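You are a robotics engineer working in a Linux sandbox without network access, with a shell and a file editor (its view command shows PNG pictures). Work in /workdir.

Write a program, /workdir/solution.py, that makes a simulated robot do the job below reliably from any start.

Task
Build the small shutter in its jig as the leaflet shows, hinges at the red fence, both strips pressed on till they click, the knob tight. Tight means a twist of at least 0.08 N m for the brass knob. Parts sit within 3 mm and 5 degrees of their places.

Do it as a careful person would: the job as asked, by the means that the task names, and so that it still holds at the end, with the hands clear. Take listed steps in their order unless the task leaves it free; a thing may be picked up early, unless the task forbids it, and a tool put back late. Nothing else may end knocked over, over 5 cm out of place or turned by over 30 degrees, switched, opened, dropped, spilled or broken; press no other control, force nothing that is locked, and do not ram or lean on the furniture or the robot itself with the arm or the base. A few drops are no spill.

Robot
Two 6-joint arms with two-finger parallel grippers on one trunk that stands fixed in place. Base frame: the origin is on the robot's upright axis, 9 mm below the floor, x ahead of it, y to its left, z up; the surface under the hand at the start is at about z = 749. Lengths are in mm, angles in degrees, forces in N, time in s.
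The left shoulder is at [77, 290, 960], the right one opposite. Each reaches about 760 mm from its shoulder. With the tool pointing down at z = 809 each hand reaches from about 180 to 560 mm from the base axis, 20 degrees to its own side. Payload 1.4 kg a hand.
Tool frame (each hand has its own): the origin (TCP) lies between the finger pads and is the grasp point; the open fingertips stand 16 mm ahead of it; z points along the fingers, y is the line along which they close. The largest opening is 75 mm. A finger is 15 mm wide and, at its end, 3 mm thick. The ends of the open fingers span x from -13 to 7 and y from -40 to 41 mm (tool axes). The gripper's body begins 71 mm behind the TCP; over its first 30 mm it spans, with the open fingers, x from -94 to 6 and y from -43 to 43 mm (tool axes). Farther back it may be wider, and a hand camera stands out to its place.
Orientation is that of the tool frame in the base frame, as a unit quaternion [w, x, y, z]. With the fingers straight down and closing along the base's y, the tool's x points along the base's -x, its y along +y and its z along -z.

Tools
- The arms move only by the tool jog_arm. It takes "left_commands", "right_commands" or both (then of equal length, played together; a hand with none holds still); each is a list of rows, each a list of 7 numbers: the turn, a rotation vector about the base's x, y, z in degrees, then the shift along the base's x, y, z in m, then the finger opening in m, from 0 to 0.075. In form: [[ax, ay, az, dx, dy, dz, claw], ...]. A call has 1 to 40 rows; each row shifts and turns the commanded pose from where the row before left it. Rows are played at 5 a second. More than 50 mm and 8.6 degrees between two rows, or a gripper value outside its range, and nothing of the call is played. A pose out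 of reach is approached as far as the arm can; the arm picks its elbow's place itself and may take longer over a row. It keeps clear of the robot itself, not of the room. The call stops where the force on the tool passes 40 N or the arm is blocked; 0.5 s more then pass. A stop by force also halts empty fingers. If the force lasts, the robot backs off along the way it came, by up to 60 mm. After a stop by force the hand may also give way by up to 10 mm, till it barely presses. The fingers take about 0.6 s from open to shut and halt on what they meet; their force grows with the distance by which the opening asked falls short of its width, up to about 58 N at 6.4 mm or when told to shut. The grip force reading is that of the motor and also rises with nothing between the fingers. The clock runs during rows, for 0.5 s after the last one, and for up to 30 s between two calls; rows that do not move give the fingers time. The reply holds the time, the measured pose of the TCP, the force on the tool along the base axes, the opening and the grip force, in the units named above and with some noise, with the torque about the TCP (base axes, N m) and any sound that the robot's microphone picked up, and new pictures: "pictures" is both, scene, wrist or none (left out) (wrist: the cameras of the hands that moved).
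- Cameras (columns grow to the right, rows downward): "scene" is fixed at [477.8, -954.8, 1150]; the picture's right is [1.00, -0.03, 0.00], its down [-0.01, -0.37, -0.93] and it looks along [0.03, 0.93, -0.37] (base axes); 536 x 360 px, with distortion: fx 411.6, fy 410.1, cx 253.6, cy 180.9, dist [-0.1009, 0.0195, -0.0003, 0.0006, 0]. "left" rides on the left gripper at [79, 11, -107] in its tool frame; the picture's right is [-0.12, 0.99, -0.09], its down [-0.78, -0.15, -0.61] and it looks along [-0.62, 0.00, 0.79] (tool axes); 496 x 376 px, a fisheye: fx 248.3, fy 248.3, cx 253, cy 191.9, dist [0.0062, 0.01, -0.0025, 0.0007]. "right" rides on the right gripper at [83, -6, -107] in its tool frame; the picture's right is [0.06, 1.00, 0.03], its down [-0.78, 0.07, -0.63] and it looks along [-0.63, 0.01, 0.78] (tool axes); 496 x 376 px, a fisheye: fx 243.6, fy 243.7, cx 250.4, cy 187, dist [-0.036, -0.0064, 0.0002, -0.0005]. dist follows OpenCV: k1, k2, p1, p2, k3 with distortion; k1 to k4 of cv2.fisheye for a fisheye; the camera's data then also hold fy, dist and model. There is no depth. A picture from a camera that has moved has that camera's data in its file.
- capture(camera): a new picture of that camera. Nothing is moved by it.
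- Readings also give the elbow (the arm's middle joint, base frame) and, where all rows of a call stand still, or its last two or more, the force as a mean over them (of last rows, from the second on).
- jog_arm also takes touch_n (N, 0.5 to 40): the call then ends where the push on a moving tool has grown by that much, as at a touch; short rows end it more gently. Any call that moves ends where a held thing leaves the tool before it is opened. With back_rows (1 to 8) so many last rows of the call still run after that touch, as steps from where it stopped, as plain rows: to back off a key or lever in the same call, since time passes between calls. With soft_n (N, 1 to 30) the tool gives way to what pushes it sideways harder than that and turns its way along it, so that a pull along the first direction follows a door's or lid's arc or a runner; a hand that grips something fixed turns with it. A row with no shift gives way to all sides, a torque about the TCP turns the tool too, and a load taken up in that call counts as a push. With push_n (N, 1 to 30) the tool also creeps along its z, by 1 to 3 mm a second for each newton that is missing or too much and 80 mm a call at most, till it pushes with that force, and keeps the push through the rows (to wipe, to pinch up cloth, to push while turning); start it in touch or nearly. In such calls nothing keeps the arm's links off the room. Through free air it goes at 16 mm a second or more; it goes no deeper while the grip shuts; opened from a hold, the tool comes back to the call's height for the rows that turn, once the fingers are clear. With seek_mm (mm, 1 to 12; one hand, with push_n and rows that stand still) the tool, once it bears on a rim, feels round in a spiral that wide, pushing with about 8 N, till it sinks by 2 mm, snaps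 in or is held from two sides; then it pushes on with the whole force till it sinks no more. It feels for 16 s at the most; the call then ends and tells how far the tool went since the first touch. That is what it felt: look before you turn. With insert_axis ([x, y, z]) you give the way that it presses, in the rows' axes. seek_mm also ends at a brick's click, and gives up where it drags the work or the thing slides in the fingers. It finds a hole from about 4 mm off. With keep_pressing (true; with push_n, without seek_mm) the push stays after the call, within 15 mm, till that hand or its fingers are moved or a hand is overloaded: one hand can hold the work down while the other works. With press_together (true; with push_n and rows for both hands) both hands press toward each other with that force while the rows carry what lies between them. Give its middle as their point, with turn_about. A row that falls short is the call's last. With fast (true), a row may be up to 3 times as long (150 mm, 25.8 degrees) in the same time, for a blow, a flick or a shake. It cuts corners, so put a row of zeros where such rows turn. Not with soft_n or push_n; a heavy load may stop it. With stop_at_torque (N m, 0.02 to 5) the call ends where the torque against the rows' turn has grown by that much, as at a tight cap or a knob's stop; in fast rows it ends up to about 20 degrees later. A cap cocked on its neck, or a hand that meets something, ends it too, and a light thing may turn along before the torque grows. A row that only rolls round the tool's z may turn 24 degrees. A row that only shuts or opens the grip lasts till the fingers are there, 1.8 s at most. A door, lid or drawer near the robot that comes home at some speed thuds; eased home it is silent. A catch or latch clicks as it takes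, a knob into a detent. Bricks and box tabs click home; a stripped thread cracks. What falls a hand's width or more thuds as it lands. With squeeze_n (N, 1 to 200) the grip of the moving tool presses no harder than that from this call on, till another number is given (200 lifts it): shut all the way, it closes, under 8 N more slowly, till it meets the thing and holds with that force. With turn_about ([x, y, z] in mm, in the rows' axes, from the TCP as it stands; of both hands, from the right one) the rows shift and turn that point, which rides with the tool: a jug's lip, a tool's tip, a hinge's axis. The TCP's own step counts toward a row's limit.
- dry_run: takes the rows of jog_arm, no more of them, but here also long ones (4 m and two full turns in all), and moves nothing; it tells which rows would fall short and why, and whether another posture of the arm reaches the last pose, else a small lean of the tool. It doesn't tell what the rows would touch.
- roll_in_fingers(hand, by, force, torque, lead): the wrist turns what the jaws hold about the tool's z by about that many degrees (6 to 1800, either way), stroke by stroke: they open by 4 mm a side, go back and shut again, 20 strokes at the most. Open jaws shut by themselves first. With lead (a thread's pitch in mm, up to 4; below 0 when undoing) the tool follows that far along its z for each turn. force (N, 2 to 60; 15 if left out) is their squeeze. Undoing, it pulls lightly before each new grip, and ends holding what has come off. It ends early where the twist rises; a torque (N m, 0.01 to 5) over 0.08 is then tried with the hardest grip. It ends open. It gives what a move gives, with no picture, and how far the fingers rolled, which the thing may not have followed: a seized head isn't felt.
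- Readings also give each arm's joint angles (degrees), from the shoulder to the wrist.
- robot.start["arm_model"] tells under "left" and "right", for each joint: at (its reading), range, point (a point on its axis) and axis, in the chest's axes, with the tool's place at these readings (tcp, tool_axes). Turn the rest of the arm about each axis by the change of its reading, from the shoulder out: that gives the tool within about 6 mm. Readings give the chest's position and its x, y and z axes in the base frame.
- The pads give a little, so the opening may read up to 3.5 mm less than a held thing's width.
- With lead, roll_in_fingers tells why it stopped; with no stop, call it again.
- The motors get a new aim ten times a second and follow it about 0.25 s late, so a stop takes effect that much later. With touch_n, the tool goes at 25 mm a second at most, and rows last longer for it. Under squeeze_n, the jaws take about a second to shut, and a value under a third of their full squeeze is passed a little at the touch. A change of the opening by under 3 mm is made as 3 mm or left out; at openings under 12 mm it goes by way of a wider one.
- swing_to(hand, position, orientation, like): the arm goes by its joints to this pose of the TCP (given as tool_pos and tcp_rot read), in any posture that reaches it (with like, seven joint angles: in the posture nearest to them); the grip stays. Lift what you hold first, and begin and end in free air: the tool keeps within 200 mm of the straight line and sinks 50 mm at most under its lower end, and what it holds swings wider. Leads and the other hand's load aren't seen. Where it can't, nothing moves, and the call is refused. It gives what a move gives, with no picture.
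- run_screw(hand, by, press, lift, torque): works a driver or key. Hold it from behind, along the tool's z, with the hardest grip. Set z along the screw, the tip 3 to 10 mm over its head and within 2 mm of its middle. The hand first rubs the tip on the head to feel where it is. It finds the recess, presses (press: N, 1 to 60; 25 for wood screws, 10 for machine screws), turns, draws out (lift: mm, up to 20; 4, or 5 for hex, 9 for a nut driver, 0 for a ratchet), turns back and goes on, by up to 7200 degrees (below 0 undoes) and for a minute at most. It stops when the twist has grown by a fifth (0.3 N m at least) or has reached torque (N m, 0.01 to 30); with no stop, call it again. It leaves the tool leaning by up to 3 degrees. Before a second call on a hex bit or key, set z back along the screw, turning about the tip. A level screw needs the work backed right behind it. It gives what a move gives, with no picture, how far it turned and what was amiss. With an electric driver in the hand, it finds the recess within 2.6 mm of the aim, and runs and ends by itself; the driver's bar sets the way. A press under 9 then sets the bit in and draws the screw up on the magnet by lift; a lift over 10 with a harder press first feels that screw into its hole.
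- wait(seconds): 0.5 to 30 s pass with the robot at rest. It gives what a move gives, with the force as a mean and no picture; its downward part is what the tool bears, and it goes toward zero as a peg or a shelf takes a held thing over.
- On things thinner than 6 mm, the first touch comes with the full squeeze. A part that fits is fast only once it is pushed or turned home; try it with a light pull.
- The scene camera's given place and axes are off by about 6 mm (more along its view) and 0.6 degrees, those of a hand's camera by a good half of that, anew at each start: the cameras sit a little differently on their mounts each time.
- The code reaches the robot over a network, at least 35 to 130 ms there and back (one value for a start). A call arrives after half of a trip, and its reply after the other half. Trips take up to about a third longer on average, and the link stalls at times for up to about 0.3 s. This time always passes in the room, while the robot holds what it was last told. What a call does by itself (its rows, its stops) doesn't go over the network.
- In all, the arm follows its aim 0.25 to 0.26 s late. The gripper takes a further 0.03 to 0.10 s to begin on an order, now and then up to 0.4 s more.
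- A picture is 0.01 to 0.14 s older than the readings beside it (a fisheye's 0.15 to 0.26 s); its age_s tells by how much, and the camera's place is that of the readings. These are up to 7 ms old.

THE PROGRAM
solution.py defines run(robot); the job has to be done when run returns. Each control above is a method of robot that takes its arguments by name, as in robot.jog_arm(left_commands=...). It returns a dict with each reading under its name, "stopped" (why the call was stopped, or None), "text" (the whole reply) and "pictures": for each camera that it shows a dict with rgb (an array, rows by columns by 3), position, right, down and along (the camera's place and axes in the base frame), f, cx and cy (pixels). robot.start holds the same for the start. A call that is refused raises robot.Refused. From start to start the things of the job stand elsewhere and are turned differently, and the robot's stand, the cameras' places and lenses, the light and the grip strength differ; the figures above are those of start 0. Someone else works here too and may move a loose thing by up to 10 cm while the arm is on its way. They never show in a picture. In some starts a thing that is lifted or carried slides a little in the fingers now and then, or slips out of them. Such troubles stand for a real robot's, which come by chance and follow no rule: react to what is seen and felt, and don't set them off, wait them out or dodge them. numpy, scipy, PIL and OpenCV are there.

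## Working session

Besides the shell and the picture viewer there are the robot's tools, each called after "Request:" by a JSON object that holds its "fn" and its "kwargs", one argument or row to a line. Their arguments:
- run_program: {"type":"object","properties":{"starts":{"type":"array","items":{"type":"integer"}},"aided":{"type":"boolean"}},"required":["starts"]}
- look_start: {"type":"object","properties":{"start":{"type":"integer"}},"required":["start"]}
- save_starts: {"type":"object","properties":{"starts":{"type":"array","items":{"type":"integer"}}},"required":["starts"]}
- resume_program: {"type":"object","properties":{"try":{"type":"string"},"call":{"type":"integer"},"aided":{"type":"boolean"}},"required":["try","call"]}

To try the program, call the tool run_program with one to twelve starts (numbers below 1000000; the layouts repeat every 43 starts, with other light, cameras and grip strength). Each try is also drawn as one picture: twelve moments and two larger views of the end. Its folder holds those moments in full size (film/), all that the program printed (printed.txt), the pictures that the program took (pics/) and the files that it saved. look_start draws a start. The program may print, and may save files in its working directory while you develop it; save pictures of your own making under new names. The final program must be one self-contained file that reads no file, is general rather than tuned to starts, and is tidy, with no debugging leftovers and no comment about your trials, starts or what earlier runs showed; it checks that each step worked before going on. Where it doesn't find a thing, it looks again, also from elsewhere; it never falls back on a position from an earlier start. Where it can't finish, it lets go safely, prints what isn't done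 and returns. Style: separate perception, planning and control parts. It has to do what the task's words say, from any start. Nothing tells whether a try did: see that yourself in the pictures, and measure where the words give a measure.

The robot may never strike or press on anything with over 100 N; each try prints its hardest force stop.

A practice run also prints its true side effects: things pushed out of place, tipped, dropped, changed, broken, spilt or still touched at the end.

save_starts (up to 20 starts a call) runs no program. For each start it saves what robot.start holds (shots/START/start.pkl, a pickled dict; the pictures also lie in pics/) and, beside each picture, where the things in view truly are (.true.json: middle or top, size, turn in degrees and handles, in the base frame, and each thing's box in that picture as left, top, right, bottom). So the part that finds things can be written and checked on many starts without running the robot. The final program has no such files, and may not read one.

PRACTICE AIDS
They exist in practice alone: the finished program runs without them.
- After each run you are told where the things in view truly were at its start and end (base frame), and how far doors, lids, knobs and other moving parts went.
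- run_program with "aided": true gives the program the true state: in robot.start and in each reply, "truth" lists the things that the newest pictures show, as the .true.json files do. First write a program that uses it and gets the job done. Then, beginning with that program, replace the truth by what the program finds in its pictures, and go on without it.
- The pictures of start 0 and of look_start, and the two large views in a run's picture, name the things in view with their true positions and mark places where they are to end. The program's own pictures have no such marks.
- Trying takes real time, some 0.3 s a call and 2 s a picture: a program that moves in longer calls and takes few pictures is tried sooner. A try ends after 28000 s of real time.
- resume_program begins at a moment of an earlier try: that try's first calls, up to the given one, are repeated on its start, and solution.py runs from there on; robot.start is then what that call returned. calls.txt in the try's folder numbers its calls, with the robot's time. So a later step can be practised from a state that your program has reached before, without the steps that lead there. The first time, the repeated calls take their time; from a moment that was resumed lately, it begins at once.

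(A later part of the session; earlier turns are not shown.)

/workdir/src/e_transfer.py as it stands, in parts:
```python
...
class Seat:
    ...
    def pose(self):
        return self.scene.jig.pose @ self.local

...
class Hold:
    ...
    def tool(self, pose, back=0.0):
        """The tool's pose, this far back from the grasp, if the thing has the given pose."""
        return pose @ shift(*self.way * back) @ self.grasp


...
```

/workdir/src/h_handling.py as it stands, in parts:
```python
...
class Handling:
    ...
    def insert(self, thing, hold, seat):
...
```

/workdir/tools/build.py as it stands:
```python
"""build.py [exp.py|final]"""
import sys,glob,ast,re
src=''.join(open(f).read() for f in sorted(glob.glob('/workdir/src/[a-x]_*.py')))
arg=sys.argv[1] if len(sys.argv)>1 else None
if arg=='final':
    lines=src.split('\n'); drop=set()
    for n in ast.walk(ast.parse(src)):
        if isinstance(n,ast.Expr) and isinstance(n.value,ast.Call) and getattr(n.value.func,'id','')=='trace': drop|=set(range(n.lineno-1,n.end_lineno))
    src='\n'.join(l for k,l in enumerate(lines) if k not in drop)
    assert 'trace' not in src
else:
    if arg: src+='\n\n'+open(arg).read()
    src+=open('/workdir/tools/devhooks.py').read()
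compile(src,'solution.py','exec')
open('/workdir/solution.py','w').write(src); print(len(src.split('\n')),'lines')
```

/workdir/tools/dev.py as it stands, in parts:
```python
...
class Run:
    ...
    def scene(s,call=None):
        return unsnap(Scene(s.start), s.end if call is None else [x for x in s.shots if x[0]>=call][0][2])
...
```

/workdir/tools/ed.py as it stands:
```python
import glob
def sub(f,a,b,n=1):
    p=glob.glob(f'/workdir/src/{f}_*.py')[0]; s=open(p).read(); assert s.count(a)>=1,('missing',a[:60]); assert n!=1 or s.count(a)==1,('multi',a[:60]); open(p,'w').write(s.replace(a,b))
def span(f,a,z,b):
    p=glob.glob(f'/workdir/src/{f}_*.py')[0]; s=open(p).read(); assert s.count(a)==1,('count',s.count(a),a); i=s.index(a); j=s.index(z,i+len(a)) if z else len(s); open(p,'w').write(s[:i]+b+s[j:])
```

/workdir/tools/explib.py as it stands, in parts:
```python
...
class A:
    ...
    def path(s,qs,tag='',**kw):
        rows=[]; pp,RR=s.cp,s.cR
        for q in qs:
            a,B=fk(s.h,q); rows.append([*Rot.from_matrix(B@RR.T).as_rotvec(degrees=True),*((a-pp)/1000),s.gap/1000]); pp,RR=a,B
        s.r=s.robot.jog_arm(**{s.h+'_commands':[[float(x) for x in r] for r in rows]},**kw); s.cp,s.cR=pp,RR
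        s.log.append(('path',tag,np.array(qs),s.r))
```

```bash
cd /workdir && wc -l src/* && cat src/e_transfer.py
```

```text
   372 src/a_geometry.py
   509 src/b_perception.py
   434 src/c_finder.py
   161 src/d_planning.py
   462 src/e_transfer.py
   168 src/f_control.py
   150 src/g_survey.py
   365 src/h_handling.py
   142 src/i_job.py
  2763 total


def symmetries(kind):
    """The turns in its own frame after which a part serves as well. A strip only clicks with its upper face up."""
    if kind == 'knob':
        return turn('z', np.arange(0, 360, 15))
    turns = np.array([np.eye(4), turn('z', 180), turn('x', 180), turn('y', 180)])
    return turns[:1 if 'stile' in kind else 2 if 'strip' in kind else 4]


def rolled(half, lean):
    """How a bar of this half size moves in its own frame as it is rolled over a lower edge."""
    y, z = np.sign(lean) * (2.5 - half[1]), 2.5 - half[2]
    return shift(0, y, z) @ turn('x', lean) @ shift(0, -y, -z)


def upper_face(pose):
    """The quarter turns about its length that bring a part's z nearest to straight up."""
    return turn('x', -90 * round(np.degrees(np.arctan2(pose[2, 1], pose[2, 2])) / 90))


def level_frame(pose):
    """A frame at a pose whose z points up and whose x lies under the pose's own."""
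    return shift(*pose[:3, 3]) @ turn('z', np.degrees(np.arctan2(pose[1, 0], pose[0, 0])))


def end_offsets(thing, wanted, pose=None):
    """How far the two lower ends of a part are from where they would be at the wanted pose, along that pose's axes."""
    ends = np.array([[-1, 0, -1], [1, 0, -1]]) * thing.half * [thing.kind != 'knob', 1, 1]
    return apply(inv(wanted) @ (thing.pose if pose is None else pose), ends) - ends


class Seat:
    """A part's place in the jig. The part goes in against its own z and is guided over the given depth.

    It may come in rolled about its length by one of the leans, and then falls level when it is let go.
    """
    HOVER = 7.0

    def __init__(self, scene, name, kind, pose, depth, leans=(0,)):
        self.scene, self.name, self.kind, self.depth, self.leans = scene, name, kind, depth, np.array(leans)
        self.nominal, self.thing, self.fast = shift(z=JIG_FLOOR) @ pose, None, False

    @property
    def local(self):
        return shift(*self.nominal[:3, 3] * (self.scene.scale - 1)) @ self.nominal

    @property
    def pose(self):
        return self.scene.jig.pose @ self.local

    @property
    def resting(self):
        """The part's pose in the jig; the knob stands higher till it is screwed down."""
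        return self.local @ shift(z=KNOB_THREAD * (self.kind == 'knob' and not self.fast))

    @property
    def pegged(self):
        return self.kind.endswith(('rail', 'strip', 'knob'))

    @property
    def done(self):
        return bool(self.thing) and (self.fast or not self.kind.endswith(('strip', 'knob')))

    def holds(self, thing, pose):
        """Whether a part at this pose sits in the seat. A slat has play in its slots, and a strip may not be down yet."""
        allowed = (3, 3.5, 5) if self.kind == 'slat' else (2.5, 2.5, 4.2 if 'strip' in self.kind else 2.5)
        return (np.abs(end_offsets(thing, self.scene.jig.pose @ self.resting, pose)) < allowed).all()

    def way_in(self, lean):
        """The part's poses against the seat, from where it is lined up to where it is let go."""
        leaning = rolled(SHAPES[self.kind].half, lean)
        if self.kind != 'slat':
            return [shift(z=self.depth + self.HOVER) @ leaning, inv(self.local) @ self.resting @ leaning]
        last = 13 + abs(lean) / 4
        one_end_first = (3.5, 42, -5), (3.5, 29, -5), (-4.5, 28, -5), (-4.5, last + 1, -2), (0, last, 0)
        return [turn('x', SLOT_LEAN - SLAT_LEAN) @ shift(x, 0, z) @ leaning @ turn('y', pitch)
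                for x, z, pitch in one_end_first]


def leaflet_steps(scene):
    """The seats of each step of the leaflet: stiles, rails, right-hand slats, left-hand slats, strips, knob."""
    across, slat_height, sides = turn('z', 90), 16.1, np.linspace(-1, 1, 7)
    slat_xs = SLOT_MOUTHS[::-1] - (STILE_TOP - slat_height) * np.tan(np.radians(SLOT_LEAN))
    return [
        [Seat(scene, kind, kind, shift(0, y, STILE_TOP / 2), JIG_RIM - JIG_FLOOR, 9 * sides)
         for kind, y in (('hinged stile', STILE_Y), ('studded stile', -STILE_Y))],
        [Seat(scene, side + ' cross rail', 'cross rail', shift(x, 0, LAP_TOP + 7.55) @ across, DOWEL_TOP - LAP_TOP)
         for side, x in (('right', DOWEL_X), ('left', -DOWEL_X))],
        *[[Seat(scene, 'slat %d from the right' % (k + 1), 'slat', shift(x, 0, slat_height) @ turn('y', SLAT_LEAN) @ across,
                28, range(-28, 5, 4))] for k, x in enumerate(slat_xs)],
        [Seat(scene, kind, kind, shift(0, y, STILE_TOP + 3.5), top - STILE_TOP, 7.5 * sides)
         for kind, y, top in (('two-hole strip', STILE_Y, DOWEL_TOP), ('three-hole strip', -STILE_Y, STUD_TOP))],
        [Seat(scene, 'knob', 'knob', shift(0, -STILE_Y, STILE_TOP + 20), STUD_TOP - STILE_TOP - 7)],
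    ]


class Grasps:
    """The ways to hold a thing: tool poses in its frame, the direction of each back from the thing, and their cost."""
    TILTS = (-30, -20, -10, 0, 10, 20, 30, 38, 44)

    def __init__(self, thing):
        (self.of_knob if thing.kind == 'knob' else self.of_bar)(thing.half)
        self.cost = (self.tilt.clip(-55, 55) / 25) ** 2 + (self.along / (0.25 if 'stile' in thing.kind else 0.6)) ** 2
        self.cost[np.abs(self.along) * thing.half[0] > 120], self.adopted = np.inf, -1

    def of_bar(self, half):
        face, heading, self.tilt, self.along = (values.ravel() for values in np.meshgrid(
            (0, 90, 180, 270), (0, 180), self.TILTS, (0, .15, -.15, .3, -.3, .5, -.5, .74, -.74, .85, -.85)))
        on_side = face % 180 > 0
        self.width, height = 2 * np.where(on_side, half[2], half[1]), 2 * np.where(on_side, half[1], half[2])
        self.depth = np.interp(height, (5, 7, 15, 28, 30), (4.3, 6.5, 11.5, 15, 16.5))
        tip = height / 2 - self.depth + 5.7 * np.abs(np.sin(np.radians(self.tilt)))
        self.pose = (turn('x', face) @ shift(self.along * half[0], 0, tip) @ turn('z', heading)
                     @ turn('y', 180 - self.tilt) @ shift(z=-FINGERTIP))
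        self.way = turn('x', face)[:, :3, 2]

    def of_knob(self, half):
        """The knob is held across its head. One that has fallen over is also taken from its side, or by its ends."""
        for_fallen = np.outer((-1, 1), (26, 36, 46, 49, 62, 76, 90, 92, 106)).ravel()
        heading, self.tilt, self.along, self.width, self.depth = (values.ravel() for values in np.meshgrid(
            np.arange(0, 360, 7.5), (*self.TILTS, 47, 50, 51, 52, *for_fallen), 0, 2 * half[0], 14.5))
        fallen, by_ends = np.isin(self.tilt, for_fallen), np.abs(self.tilt) == 90
        past = np.where(fallen, 4, np.interp(self.tilt, (50, 52), (7, 2)))
        self.pose = (shift(z=(half[2] - 5 - fallen) * ~by_ends) @ turn('z', heading) @ turn('y', 180 - self.tilt)
                     @ turn('z', 90 * by_ends) @ shift(z=past - FINGERTIP))
        self.way = np.where(fallen[:, None], -self.pose[:, :3, 2], [0, 0, 1])

    def adopt(self, grasp):
        """Replaces the grasp that is most like the given one by it, and tells its number."""
        self.adopted = (norm((self.pose - grasp).swapaxes(1, 2)) @ [30, 90, 30, 1]).argmin()
        self.pose[self.adopted], self.cost[self.adopted] = grasp, 0
        return self.adopted


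class Hold:
    """One hand's grasp of a thing at one pose, with the opening at which the fingers come and go."""

    def __init__(self, hand, pose, grasps, number, rise, which=0):
        self.hand, self.pose, self.rise, self.which = hand, pose, rise, which
        self.grasp, self.way = grasps.pose[number], grasps.way[number]
        self.width, self.depth, self.opening = grasps.width[number], grasps.depth[number], grasps.width[number] + 22

    def tool(self, pose, back=0.0):
        """The tool's pose, this far back from the grasp, if the thing has the given pose."""
        return pose @ shift(*self.way * back) @ self.grasp


def posture_cost(tool, poses):
    """Grows as the joints near their limits and the elbow comes straight."""
    joints = tool.roughly_for(poses)
    room, straight = np.fmin(joint_room(joints), body_room(poses) / 3), (58 - joints[..., 2]).clip(0)
    cost = 7 / room.clip(3.5, 25) + (straight / 13) ** 2 + 3 * (straight - 24).clip(0)
    return np.where((room > 3.5) & (straight < 30), cost, np.inf)


def cheapest(costs):
    """The index of the least of the costs, or None if all are endless."""
    index = np.unravel_index(np.argmin(costs), np.shape(costs))
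    return index if np.isfinite(np.asarray(costs)[index]) else None


class Station:
    """What it costs one hand to hold a thing at some poses by each grasp. Room is tested only when asked for."""

    def __init__(self, scene, hand, thing, grasps, poses, rise, costs, approaches=()):
        self.hand, self.thing, self.grasps, self.poses, self.rise, self.holds = hand, thing, grasps, poses, rise, {}
        self.space = Space(scene, hand, [thing], alone=True)
        ways = np.einsum('pij,nj->pni', poses[:, :3, :3], grasps.way)
        self.cost = np.where(ways[..., 2] > 0.65, costs, np.inf)
        which, number = np.nonzero(np.isfinite(self.cost))
        low, give = poses[which] @ grasps.pose[number], 1 + 5 * (number == grasps.adopted)
        passed = [low, shift(*ways[which, number].T * rise) @ low] + [on[which] @ grasps.pose[number] for on in approaches]
        palm = (low[:, 2, :3] @ np.vstack(self.space.tool.palm.corners).T).min(1, initial=0)
        tips = FINGERTIP * low[:, 2, 2] - 5.7 * np.abs(low[:, 2, 0]) - (grasps.width[number] / 2 + 4) * np.abs(low[:, 2, 1])
        self.cost[which, number] += np.where(low[:, 2, 3] + np.minimum(palm - 8, tips + give) > self.space.floor,
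                                             np.max([posture_cost(self.space.tool, tools) for tools in passed], 0), np.inf)

    def tested(self, number, which=None):
        """The hold if its room was tested before; else it is tested now, which may raise its cost."""
        which = self.cost[:, number].argmin() if which is None else which
        if (which, number) in self.holds:
            return self.holds[which, number]
        hold = self.holds[which, number] = Hold(self.hand, self.poses[which], self.grasps, number, self.rise, which)
        tool, costs = self.space.tool, {}
        joints = tool.joints_for(hold.tool(hold.pose))
        for play in (11, 7, 4):
            room = self.space.room(joints, hold.width + 2 * play, 5, floor=False)
            costs[play] = 2 / play + 2 / room if room > 1 else np.inf
            if room >= 5:
                break
        play = min(costs, key=costs.get)
        hold.opening = hold.width + 2 * play
        if self.thing.kind == 'knob' and room > -5:
            costs[play] = min(costs[play], 15 - room)
        part, palm = Body(*self.thing.body(hold.pose)), Body(tool.palm, hold.tool(hold.pose))
        fingers = [Body(*finger) for x in (-3, 3) if self.thing.kind != 'knob'
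                   for finger in tool.hand_bodies(hold.tool(hold.pose @ shift(x)), hold.width + 4)[:2]]
        clear = (palm.room(part, 6) >= 6 and all(finger.room(part, 1) > 0 for finger in fingers)
                 and min(joint_room(joints), joint_room(tool.joints_for(hold.tool(hold.pose, self.rise)))) > 0)
        self.cost[which, number] += costs[play] - 0.58 if clear else np.inf
        return None


class Transfer:
    """Plans the next move that takes a thing toward its seat.

    A move has a hold to take the thing with and one to put it with. If it doesn't end in the seat, it ends on a
    stopover, from where another grasp goes on. A move may pass the thing from hand to hand on its way.
    After misses, chance has a part in the choice, so that the same move isn't tried over and over.
    """
    RISE, DETOUR_COST, FAR_COST, OVERTURN_COST = 32.0, 4.0, 40.0, 30.0
    TAKING_LEAN = {'stile': 15, 'rail': 12, 'strip': 5, 'slat': 0, 'knob': 0}

    def __init__(self, scene, thing, seat, misses=0):
        self.scene, self.thing, self.seat, self.grasps = scene, thing, seat, Grasps(thing)
        self.whim = min(misses, 4) / 2
        self.grasps.cost += scene.random.uniform(0, self.whim, len(self.grasps.cost))
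        self.takes = self.in_hand() if thing.held else self.at_rest()
        alike, grasps = symmetries(thing.kind), self.grasps
        ways = [seat.way_in(lean) for lean in seat.leans]
        costs = 2 * (seat.leans / np.abs(seat.leans).max(initial=1)).repeat(len(alike))[:, None] ** 2
        costs += np.tile(alike[:, 2, 2:3] < 0, (len(ways), 1)) * self.OVERTURN_COST
        costs = costs + grasps.cost + (grasps.along / (0.25 if thing.kind == 'three-hole strip' else 0.4)) ** 2
        costs[:, (grasps.tilt != 0) & (thing.kind == 'knob')] = np.inf
        *approaches, poses = [np.vstack([seat.pose @ step @ alike for step in steps]) for steps in zip(*ways)]
        self.puts = self.stations(poses, 22, [costs] * 2, approaches)

    def stations(self, poses, rise, costs, approaches=()):
        whims = self.scene.random.uniform(0, self.whim, (len(poses), 1))
        return [Station(self.scene, hand, self.thing, self.grasps, poses, rise, cost + whims, approaches)
                for hand, cost in zip(HANDS, costs)]

    def at_rest(self):
        """A lying part can be taken by fingers that lean a little; it rolls up to them as they shut."""
        thing, face = self.thing, upper_face(self.thing.pose)
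        most = self.TAKING_LEAN[thing.kind.split()[-1]]
        shares = np.linspace(-1, 1, 7) if most else np.zeros(1)
        poses = thing.pose @ face @ rolled(np.abs(thing.half @ face[:3, :3]), most * shares) @ inv(face)
        return self.stations(poses, self.RISE, [self.grasps.cost + 3 * shares[:, None] ** 2] * 2)

    def in_hand(self):
        thing = self.thing
        number, stations = self.grasps.adopt(inv(thing.local)), self.stations(thing.pose[None], 0, [np.inf] * 2)
        station = stations[HANDS.index(thing.parent.hand)]
        station.cost[0, number], station.holds[0, number] = 0, Hold(station.hand, thing.pose, self.grasps, number, 0)
        return stations

    def best(self, regrasp=False):
        moves = [None if regrasp else self.direct()]
        detours = [self.hand_to_hand, self.by_stopover][::1 if self.thing.kind == 'slat' else -1]
        for detour, too_dear in zip(detours, (self.DETOUR_COST + 3, self.FAR_COST)):
            if all(move.cost > too_dear for move in filter(None, moves)):
                moves.append(detour())
        return min(filter(None, moves), key=lambda move: move.cost, default=None)

    def move(self, cost, take, put, passing=None, seated=True):
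        return SimpleNamespace(thing=self.thing, seat=self.seat, cost=cost, take=take, put=put, passing=passing, seated=seated)

    def direct(self):
        while True:
            costs = np.array([take.cost.min(0) + put.cost.min(0) for take, put in zip(self.takes, self.puts)])
            if not cheapest(costs):
                return None
            side, number = cheapest(costs)
            take, put = self.takes[side].tested(number), self.puts[side].tested(number)
            if take and put:
                return self.move(costs.min(), take, put)

    def stopovers(self, flat):
        """Poses in which the thing, turned by flat, would lie free on the bench among the kit, or on top of the jig."""
        scene, thing = self.scene, self.thing
        others = [other for other in scene.known() if other is not thing]
        back, cell = inv(scene.jig.pose), 4.0

        def cells(points):
            return np.int32(points[..., :2] / cell + 250).clip(0, 499)

        free = np.zeros((500, 500), np.uint8)
        cv2.fillConvexPoly(free, cv2.convexHull(cells(scene.bench)), 1)
        for other in others:
            cv2.fillConvexPoly(free, cv2.convexHull(cells(apply(back @ other.body()[1], other.shape.points))), 0)
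        x, y, heading = (values.ravel() for values in np.meshgrid(
            np.arange(-500, 501, 20), np.arange(-160, 300, 20), np.arange(0, 360, 15)))
        spots = shift(x, y, -apply(thing.body(flat)[1], thing.shape.points)[:, 2].min()) @ turn('z', heading)
        spine = (spots @ shift(np.linspace(-1, 1, 13) * (thing.half[0] - 10))[:, None])[..., :3, 3]
        room = cv2.distanceTransform(free, cv2.DIST_L2, 5).T[tuple(cells(spine).T)].min(1) * cell
        poses = spots[room > 30] @ flat
        if thing.half[0] > 130:
            across = (np.abs(x) <= 80) & (y == 0) & (np.abs(heading % 180 - 90) <= 30)
            lengthwise = (x == 0) & (np.abs(y) <= 40) & (heading % 180 == 0)
            on_rim = shift(z=JIG_RIM * scene.scale) @ spots[across | lengthwise] @ flat
            space = Space(scene, HANDS[0], [thing, scene.jig], alone=True)
            clear = [space.room_for([Body(*thing.body(scene.jig.pose @ pose))], 12) >= 12 for pose in on_rim]
            poses = np.vstack([poses, on_rim[clear]])
        return scene.jig.pose @ np.random.default_rng(0).permutation(poses)[:600 if thing.kind == 'knob' else 1500]

    def by_stopover(self):
        """A fallen knob that can't be stood up from where it lies is first laid where it can."""
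        if self.thing.kind != 'knob':
            return self.by_way_of(self.stopovers(inv(upper_face(self.thing.pose))), self.puts)
        standing = self.stopovers(shift())
        return self.by_way_of(standing, self.puts) or self.by_way_of(
            self.stopovers(turn('x', KNOB_FALLEN)), self.stations(standing[:100], self.RISE, [self.grasps.cost] * 2))

    def by_way_of(self, poses, puts):
        if not len(poses):
            return None
        downs = self.stations(poses, self.RISE, [np.where(take.cost.min(0) < np.inf, 0, np.inf) for take in self.takes])
        ups = self.stations(poses, self.RISE + 12, [np.where(put.cost.min(0) < np.inf, 0, np.inf) for put in puts])
        unlike = (poses[:, None] - self.seat.pose @ symmetries(self.thing.kind)).swapaxes(2, 3)
        far = self.FAR_COST + (norm(unlike) ** 2 @ [5, 0, 0, 1e-4]).min(1)
        while True:
            first = np.hstack([take.cost.min(0) + down.cost for take, down in zip(self.takes, downs)])
            second = np.hstack([2 * up.cost + put.cost.min(0) for up, put in zip(ups, puts)])
            costs = first.min(1) + np.minimum(second.min(1), far)
            if not cheapest(costs):
                return None
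            which = costs.argmin()
            side, number = divmod(first[which].argmin(), len(self.grasps.cost))
            holds = [self.takes[side].tested(number), downs[side].tested(number, which)]
            if cheapest(second[which]):
                side, number = divmod(second[which].argmin(), len(self.grasps.cost))
                holds += [ups[side].tested(number, which), puts[side].tested(number)]
            if all(holds):
                return self.move(costs.min() + self.DETOUR_COST, *holds[:2], seated=False)

    def hand_to_hand(self):
        grasps, meeting = self.grasps, Meeting(self.scene, self.thing, self.grasps)
        apart = np.abs(grasps.along[:, None] - grasps.along) * self.thing.half[0]
        spans = [(grasps.pose @ np.insert(tool.palm.points, 3, 1, 1).T)[:, 0] for tool in self.scene.tools.values()]
        beside = np.min(spans, (0, 2))[:, None] - np.max(spans, (0, 2)) > 24
        fitting = np.where((apart > 48) & (beside | beside.T | (grasps.way @ grasps.way.T < 0.5)), self.DETOUR_COST, np.inf)
        pairs = np.array([fitting, fitting])
        for _ in range(600):
            costs = pairs + [take.cost.min(0)[:, None] + put.cost.min(0) for take, put in zip(self.takes, self.puts[::-1])]
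            if not cheapest(costs):
                break
            side, first, second = cheapest(costs)
            take, put = self.takes[side].tested(first), self.puts[1 - side].tested(second)
            if take and put:
                passing = meeting.holds((take.hand, first), (put.hand, second))
                if passing:
                    return self.move(costs.min(), take, put, passing)
                pairs[side, first, second] = np.inf
        return None


class Meeting:
    """Finds poses in the air at which both hands can hold a thing."""
    APPROACH = 45.0

    def __init__(self, scene, thing, grasps):
        self.scene, self.grasps, self.costs, random = scene, grasps, {}, np.random.default_rng(0)
        self.poses = scene.table.pose @ shift(*random.uniform((260, -130, 110), (470, 130, 260), (20000, 3)).T)
        self.poses[:, :3, :3] = Rotation.from_quat(random.normal(size=(len(self.poses), 4))).as_matrix()
        self.spaces = {hand: Space(scene, hand, [thing], alone=True) for hand in HANDS}
        self.thing = thing

    def cost(self, hand, number):
        if (hand, number) not in self.costs:
            grasps = [shift(*self.grasps.way[number] * back) @ self.grasps.pose[number] for back in (0, self.APPROACH)]
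            self.costs[hand, number] = sum(posture_cost(self.scene.tools[hand], self.poses @ grasp) for grasp in grasps)
        return self.costs[hand, number]

    def holds(self, *sides):
        """Holds for two sides, each a hand and the number of its grasp, or None."""
        tools, grasps = [self.scene.tools[hand] for hand, _ in sides], self.grasps
        hands = [[Body(*body) for body in tool.hand_bodies(grasps.pose[number], grasps.width[number] + 22)]
                 for tool, (_, number) in zip(tools, sides)]
        if any(one.room(two, 32) < 32 for one, two in itertools.product(*hands)):
            return None
        costs = sum(self.cost(*side) for side in sides) + self.poses[:, 2, 3] / 300
        for pose in self.poses[np.argsort(costs)[:min(20, np.isfinite(costs).sum())]]:
            holds = [Hold(hand, pose, self.grasps, number, self.APPROACH) for hand, number in sides]
            arms = [padded_arm(tool, tool.joints_for(hold.tool(pose)), hold.opening) for tool, hold in zip(tools, holds)]
            if (all(one.room(two, 32) >= 32 for one, two in itertools.product(*arms))
                    and all(self.spaces[hold.hand].room_for(arm + [Body(*self.thing.body(pose))], 30) >= 30
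                            for hold, arm in zip(holds, arms))):
                return holds
        return None


def plan_drag(scene, thing, count=50000):
    """For a part beyond grasping: a hand, its pose against the part with the fingertips hooked behind it, and a pull.

    The part swerves as it is pulled off its middle, and more so if it has to pivot about something in its way.
    """
    hand, level = min(HANDS, key=lambda hand: norm(thing.pose[:3, 3] - SHOULDER[hand])), level_frame(thing.pose)
    space, part, away = Space(scene, hand, [thing], alone=True), Body(*thing.body()), level[:3, 3] - SHOULDER[hand]
    side, along, heading, tilt, roll, course, pivoting = scene.random.uniform(
        (0, -0.7, -30, 30, -100, -35, -1.3), (4, 0.7, 30, 68, 100, 35, 1.3), (count, 7)).T
    length = np.geomspace(25, 140, count)
    sides = level @ turn('z', 90 * np.floor(side))
    halves = thing.half @ np.abs(inv(thing.pose) @ sides)[:, :3, :3]
    along *= halves[:, 0] > 30
    tips = (sides @ shift(*(halves * np.c_[along, np.ones((count, 2))] + [0, 13, -8]).T))[:, :3, 3]
    tips[:, 2] = tips[:, 2].clip(space.floor + 3)
    tools = (shift(*tips.T) @ turn('z', np.degrees(np.arctan2(away[1], away[0])) + heading) @ turn('y', 180 - tilt)
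             @ turn('z', roll) @ shift(-5 * np.cos(np.radians(roll)), 0, -FINGERTIP))
    pulls, levers = -length[:, None] * (sides @ turn('z', course))[:, :3, 1], tips - level[:3, 3]
    swerve = np.degrees(np.cross(levers, pulls)[:, 2] / (thing.half[0] ** 2 / 2 + norm(levers) ** 2)) * (1 + pivoting.clip(0))

    def dragged(k, share=1.0):
        return shift(*(tips[k] + share * pulls[k]).T) @ turn('z', share * swerve[k]) @ shift(*-tips[k].T) @ thing.pose

    def remoteness(poses):
        """A part that points at the shoulder can be grasped farther out."""
        out = (poses[..., :3, 3] - SHOULDER[hand]) * [1, 1, 0]
        return norm(out) - 80 * np.abs((unit(out) * poses[..., :3, 0]).sum(-1))

    def free(k, margin):
        *fingers, palm = [Body(*body) for body in space.tool.hand_bodies(tools[k], 0)]
        return (palm.low[2] > space.floor + 14 and palm.room(part, 8) >= 8
                and all(finger.low[2] > space.floor and finger.room(part, 0) > -5 for finger in fingers)
                and all(space.room_for([Body(*thing.body(shift(z=1) @ dragged(k, share)))], 8, floor=False)
                        >= margin * share - 1
                        and space.room(space.tool.joints_for(shift(*share * pulls[k]) @ tools[k]), 0, 6, floor=False) >= 6
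                        for share in np.linspace(1, 0, 7)))

    left = remoteness(dragged(slice(None)))
    costs = sum(posture_cost(space.tool, shift(*pulls.T * share) @ shift(z=rise) @ tools)
                for share in (0, 1) for rise in (-8, 30))
    costs += left.clip(430) / 12 + tilt / 40 + (course / 30) ** 2 + (swerve / 25) ** 2 + 8 * pivoting.clip(0) ** 0.3
    costs[((tools[:, :3, 2] * sides[:, :3, 1]).sum(1) < -0.15) | (np.abs(course - swerve) > 40)
          | (left > remoteness(thing.pose) - 10)] = np.inf
    for margin, k in itertools.product((9, 1), np.argsort(costs)[:np.isfinite(costs).sum()]):
        if free(k, margin):
            trace('drag', hand, side[k], along[k], heading[k], tilt[k], roll[k], course[k], length[k], swerve[k])
            return SimpleNamespace(thing=thing, hand=hand, touch=inv(thing.pose) @ tools[k], pull=pulls[k], cost=costs[k],
                                   outcome=inv(thing.pose) @ dragged(k))
    return None


def plan_press(scene, seat, opening):
    """A hand and its pose against a strip's seat that puts the fingertips on the middle, astride the stud."""
    heading, tilt = (values.ravel() for values in np.meshgrid(np.arange(0, 360, 10), np.arange(-20, 45, 5)))
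    touches = shift(z=seat.thing.half[2]) @ turn('z', heading) @ turn('y', 180 - tilt) @ shift(z=-FINGERTIP)
    spaces = [Space(scene, hand, alone=True) for hand in HANDS]
    costs = np.array([sum(posture_cost(space.tool, seat.pose @ shift(z=rise) @ touches) for rise in (-20, 30))
                      + (tilt / 25) ** 2 for space in spaces])
    while cheapest(costs):
        side, number = cheapest(costs)
        space = spaces[side]
        if space.room(space.tool.joints_for(seat.pose @ shift(z=20) @ touches[number]), opening) > 8:
            return space.hand, touches[number]
        costs[side, number] = np.inf
    return None


def plan_stroke(scene, seat, opening):
    """The hand that can turn the knob farthest clockwise in one go, and its poses against the seat on the way."""
    grasps = Grasps(seat.thing)
    around = shift(z=KNOB_THREAD / 2) @ turn('z', np.arange(0, -720, -7.5)) @ grasps.pose[grasps.tilt == 0][0]
    strokes = []
    for hand in HANDS:
        space, stroke = Space(scene, hand, [seat.thing], alone=True), []
        for grasp, cost in zip(around, posture_cost(space.tool, seat.pose @ around)):
            free = cost < np.inf and space.room(space.tool.joints_for(seat.pose @ grasp), opening, 8) >= 8
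            stroke = stroke + [grasp] if free else []
            strokes.append((hand, stroke))
    return max(strokes, key=lambda option: len(option[1]))
```

```bash
cd /workdir && cat tools/plan.py
```

```text
"""plan.py layouts: runs the job's planning on stored beliefs with ideal handling"""
exec(open('/workdir/tools/dev.py').read())
class H:
    def __init__(s,sc): s.sc=sc; s.watch=SimpleNamespace(); s.log=[]
    def take(s,t,h):
        tool=s.sc.tools[h.hand]; tool.joints=tool.joints_for(h.tool(h.pose,h.rise)); t.parent,t.local=tool,inv(h.grasp)
    def park(s):
        for h in HANDS:
            if not any(t.parent is s.sc.tools[h] for t in s.sc.things): s.sc.tools[h].joints=posture(h,-40,270,970)
    def pass_on(s,t,g,k):
        s.take(t,k); s.park(); s.log.append('>' if g.way@k.way>.5 else 'x>')
        if os.environ.get('V'): print('pass',[(h.hand,apply(h.grasp,[0,0,16]).round(),h.grasp[:3,2].round(2),h.grasp[0,0].round(1),s.sc.tools[h.hand].joints_for(h.tool(h.pose)).round()) for h in (g,k)])
    def set_down(s,t,h): t.parent,t.local=s.sc.table,inv(s.sc.table.pose)@h.pose; s.park(); s.log.append('_')
    def insert(s,t,h,seat):
        s.log.append('FLIP'*bool((inv(seat.pose)@h.pose)[2,2]<0)+' '); t.parent,t.local=s.sc.jig,seat.resting; seat.thing=t; s.park()
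    def drag(s,t,p): t.local=t.local@p.outcome; s.log.append('DRAG%.0f '%norm(p.pull))
    def press(s,seat): seat.fast=bool(plan_press(s.sc,seat,15)); s.log.append('NOPRESS'*(not seat.fast))
    def tighten(s,seat): seat.fast=True; s.log.append('stroke%d'%len(plan_stroke(s.sc,seat,46)[1]))
def simulate(sc):
    j=Job.__new__(Job); j.scene=sc; j.handling=h=H(sc); j.steps=leaflet_steps(sc); j.seats=sum(j.steps,[]); j.misses=j.misses_at_grasp=0; make=j.make
    def mk(m):
        if not m.thing.held: h.log.append('%s%.0f'%(m.thing.kind[:2],m.cost))
        make(m)
    j.make=mk
    for step in j.steps:
        for k in range(6*len(step)):
            if all(s.done for s in step): break
            try: j.advance(step)
            except Trouble as e: h.log.append('!'); j.misses+=1
        else: h.log.append(' FAILED'); break
    return ''.join(h.log)
if __name__=='__main__':
  for s in sys.argv[1:]:
    if os.path.exists(f'/workdir/data/scene_{s}.pkl'): t0=time.time(); print(s,simulate(layout(int(s))),'%.0fs'%(time.time()-t0),flush=True)
```

```bash
cd /workdir && cat > /tmp/e.py <<'EOF'
import sys; sys.path.insert(0,'tools')
from ed import *
sub('e',"""        spans = [(grasps.pose @ np.insert(tool.palm.points, 3, 1, 1).T)[:, 0] for tool in self.scene.tools.values()]
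        beside = np.min(spans, (0, 2))[:, None] - np.max(spans, (0, 2)) > 24
""","""        palms = np.vstack([tool.palm.points for tool in self.scene.tools.values()])
        spans = grasps.pose[:, 0] @ np.insert(palms, 3, 1, 1).T
        beside = spans.min(1)[:, None] - spans.max(1) > 24
""")
EOF
python3 /tmp/e.py && python3 tools/build.py && V=1 timeout 550 python3 tools/plan.py 33 35
```

```text
2837 lines
pass [('right', array([56., -0.,  3.]), array([-0.69,  0.  , -0.72]), np.float64(0.7), array([  6.,  24., 109.,  34., -47., -89.])), ('left', array([-56.,   0.,   2.]), array([ 0.62,  0.  , -0.79]), np.float64(-0.8), array([-40.,  32.,  96.,  18.,  17.,  44.]))]
pass [('left', array([-38.,   0.,  -1.]), array([-0.,  0., -1.]), np.float64(1.0), array([  -2.,   38.,  108.,    9.,   79., -111.])), ('right', array([11.,  0.,  0.]), array([-0.17,  0.  ,  0.98]), np.float64(-1.0), array([ 27.,  34., 103., -48., -67.,  -4.]))]
pass [('right', array([11.,  0.,  0.]), array([-0.17,  0.  ,  0.98]), np.float64(-1.0), array([ 23.,  45., 113., -58., -54.,  97.])), ('left', array([-38.,   0.,   2.]), array([ 0.62,  0.  , -0.79]), np.float64(-0.8), array([  -5.,   40.,  133.,  -79.,   72., -102.]))]
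33 hi1 st2 cr2 cr13_cr1 sl1 sl1 sl2 sl4 sl24> sl36x>x> sl10 sl7 tw1 th2 kn2 stroke31 22s
pass [('left', array([79.,  0., -1.]), array([-0.5 ,  0.  , -0.87]), np.float64(-0.9), array([ -1.,  47.,  84.,  50.,  46., -56.])), ('right', array([-28.,   0.,  -1.]), array([ 0.5 ,  0.  , -0.87]), np.float64(-0.9), array([ 50.,  37.,  79.,  38.,  13., -22.]))]
35 kn8_st8_st3 hi16_hi5 DRAG78 cr3 !!DRAG28 cr14> sl7 sl9 sl12 sl9 sl9 sl7 sl7 sl5 th4 tw9 kn1 stroke31 64s
```

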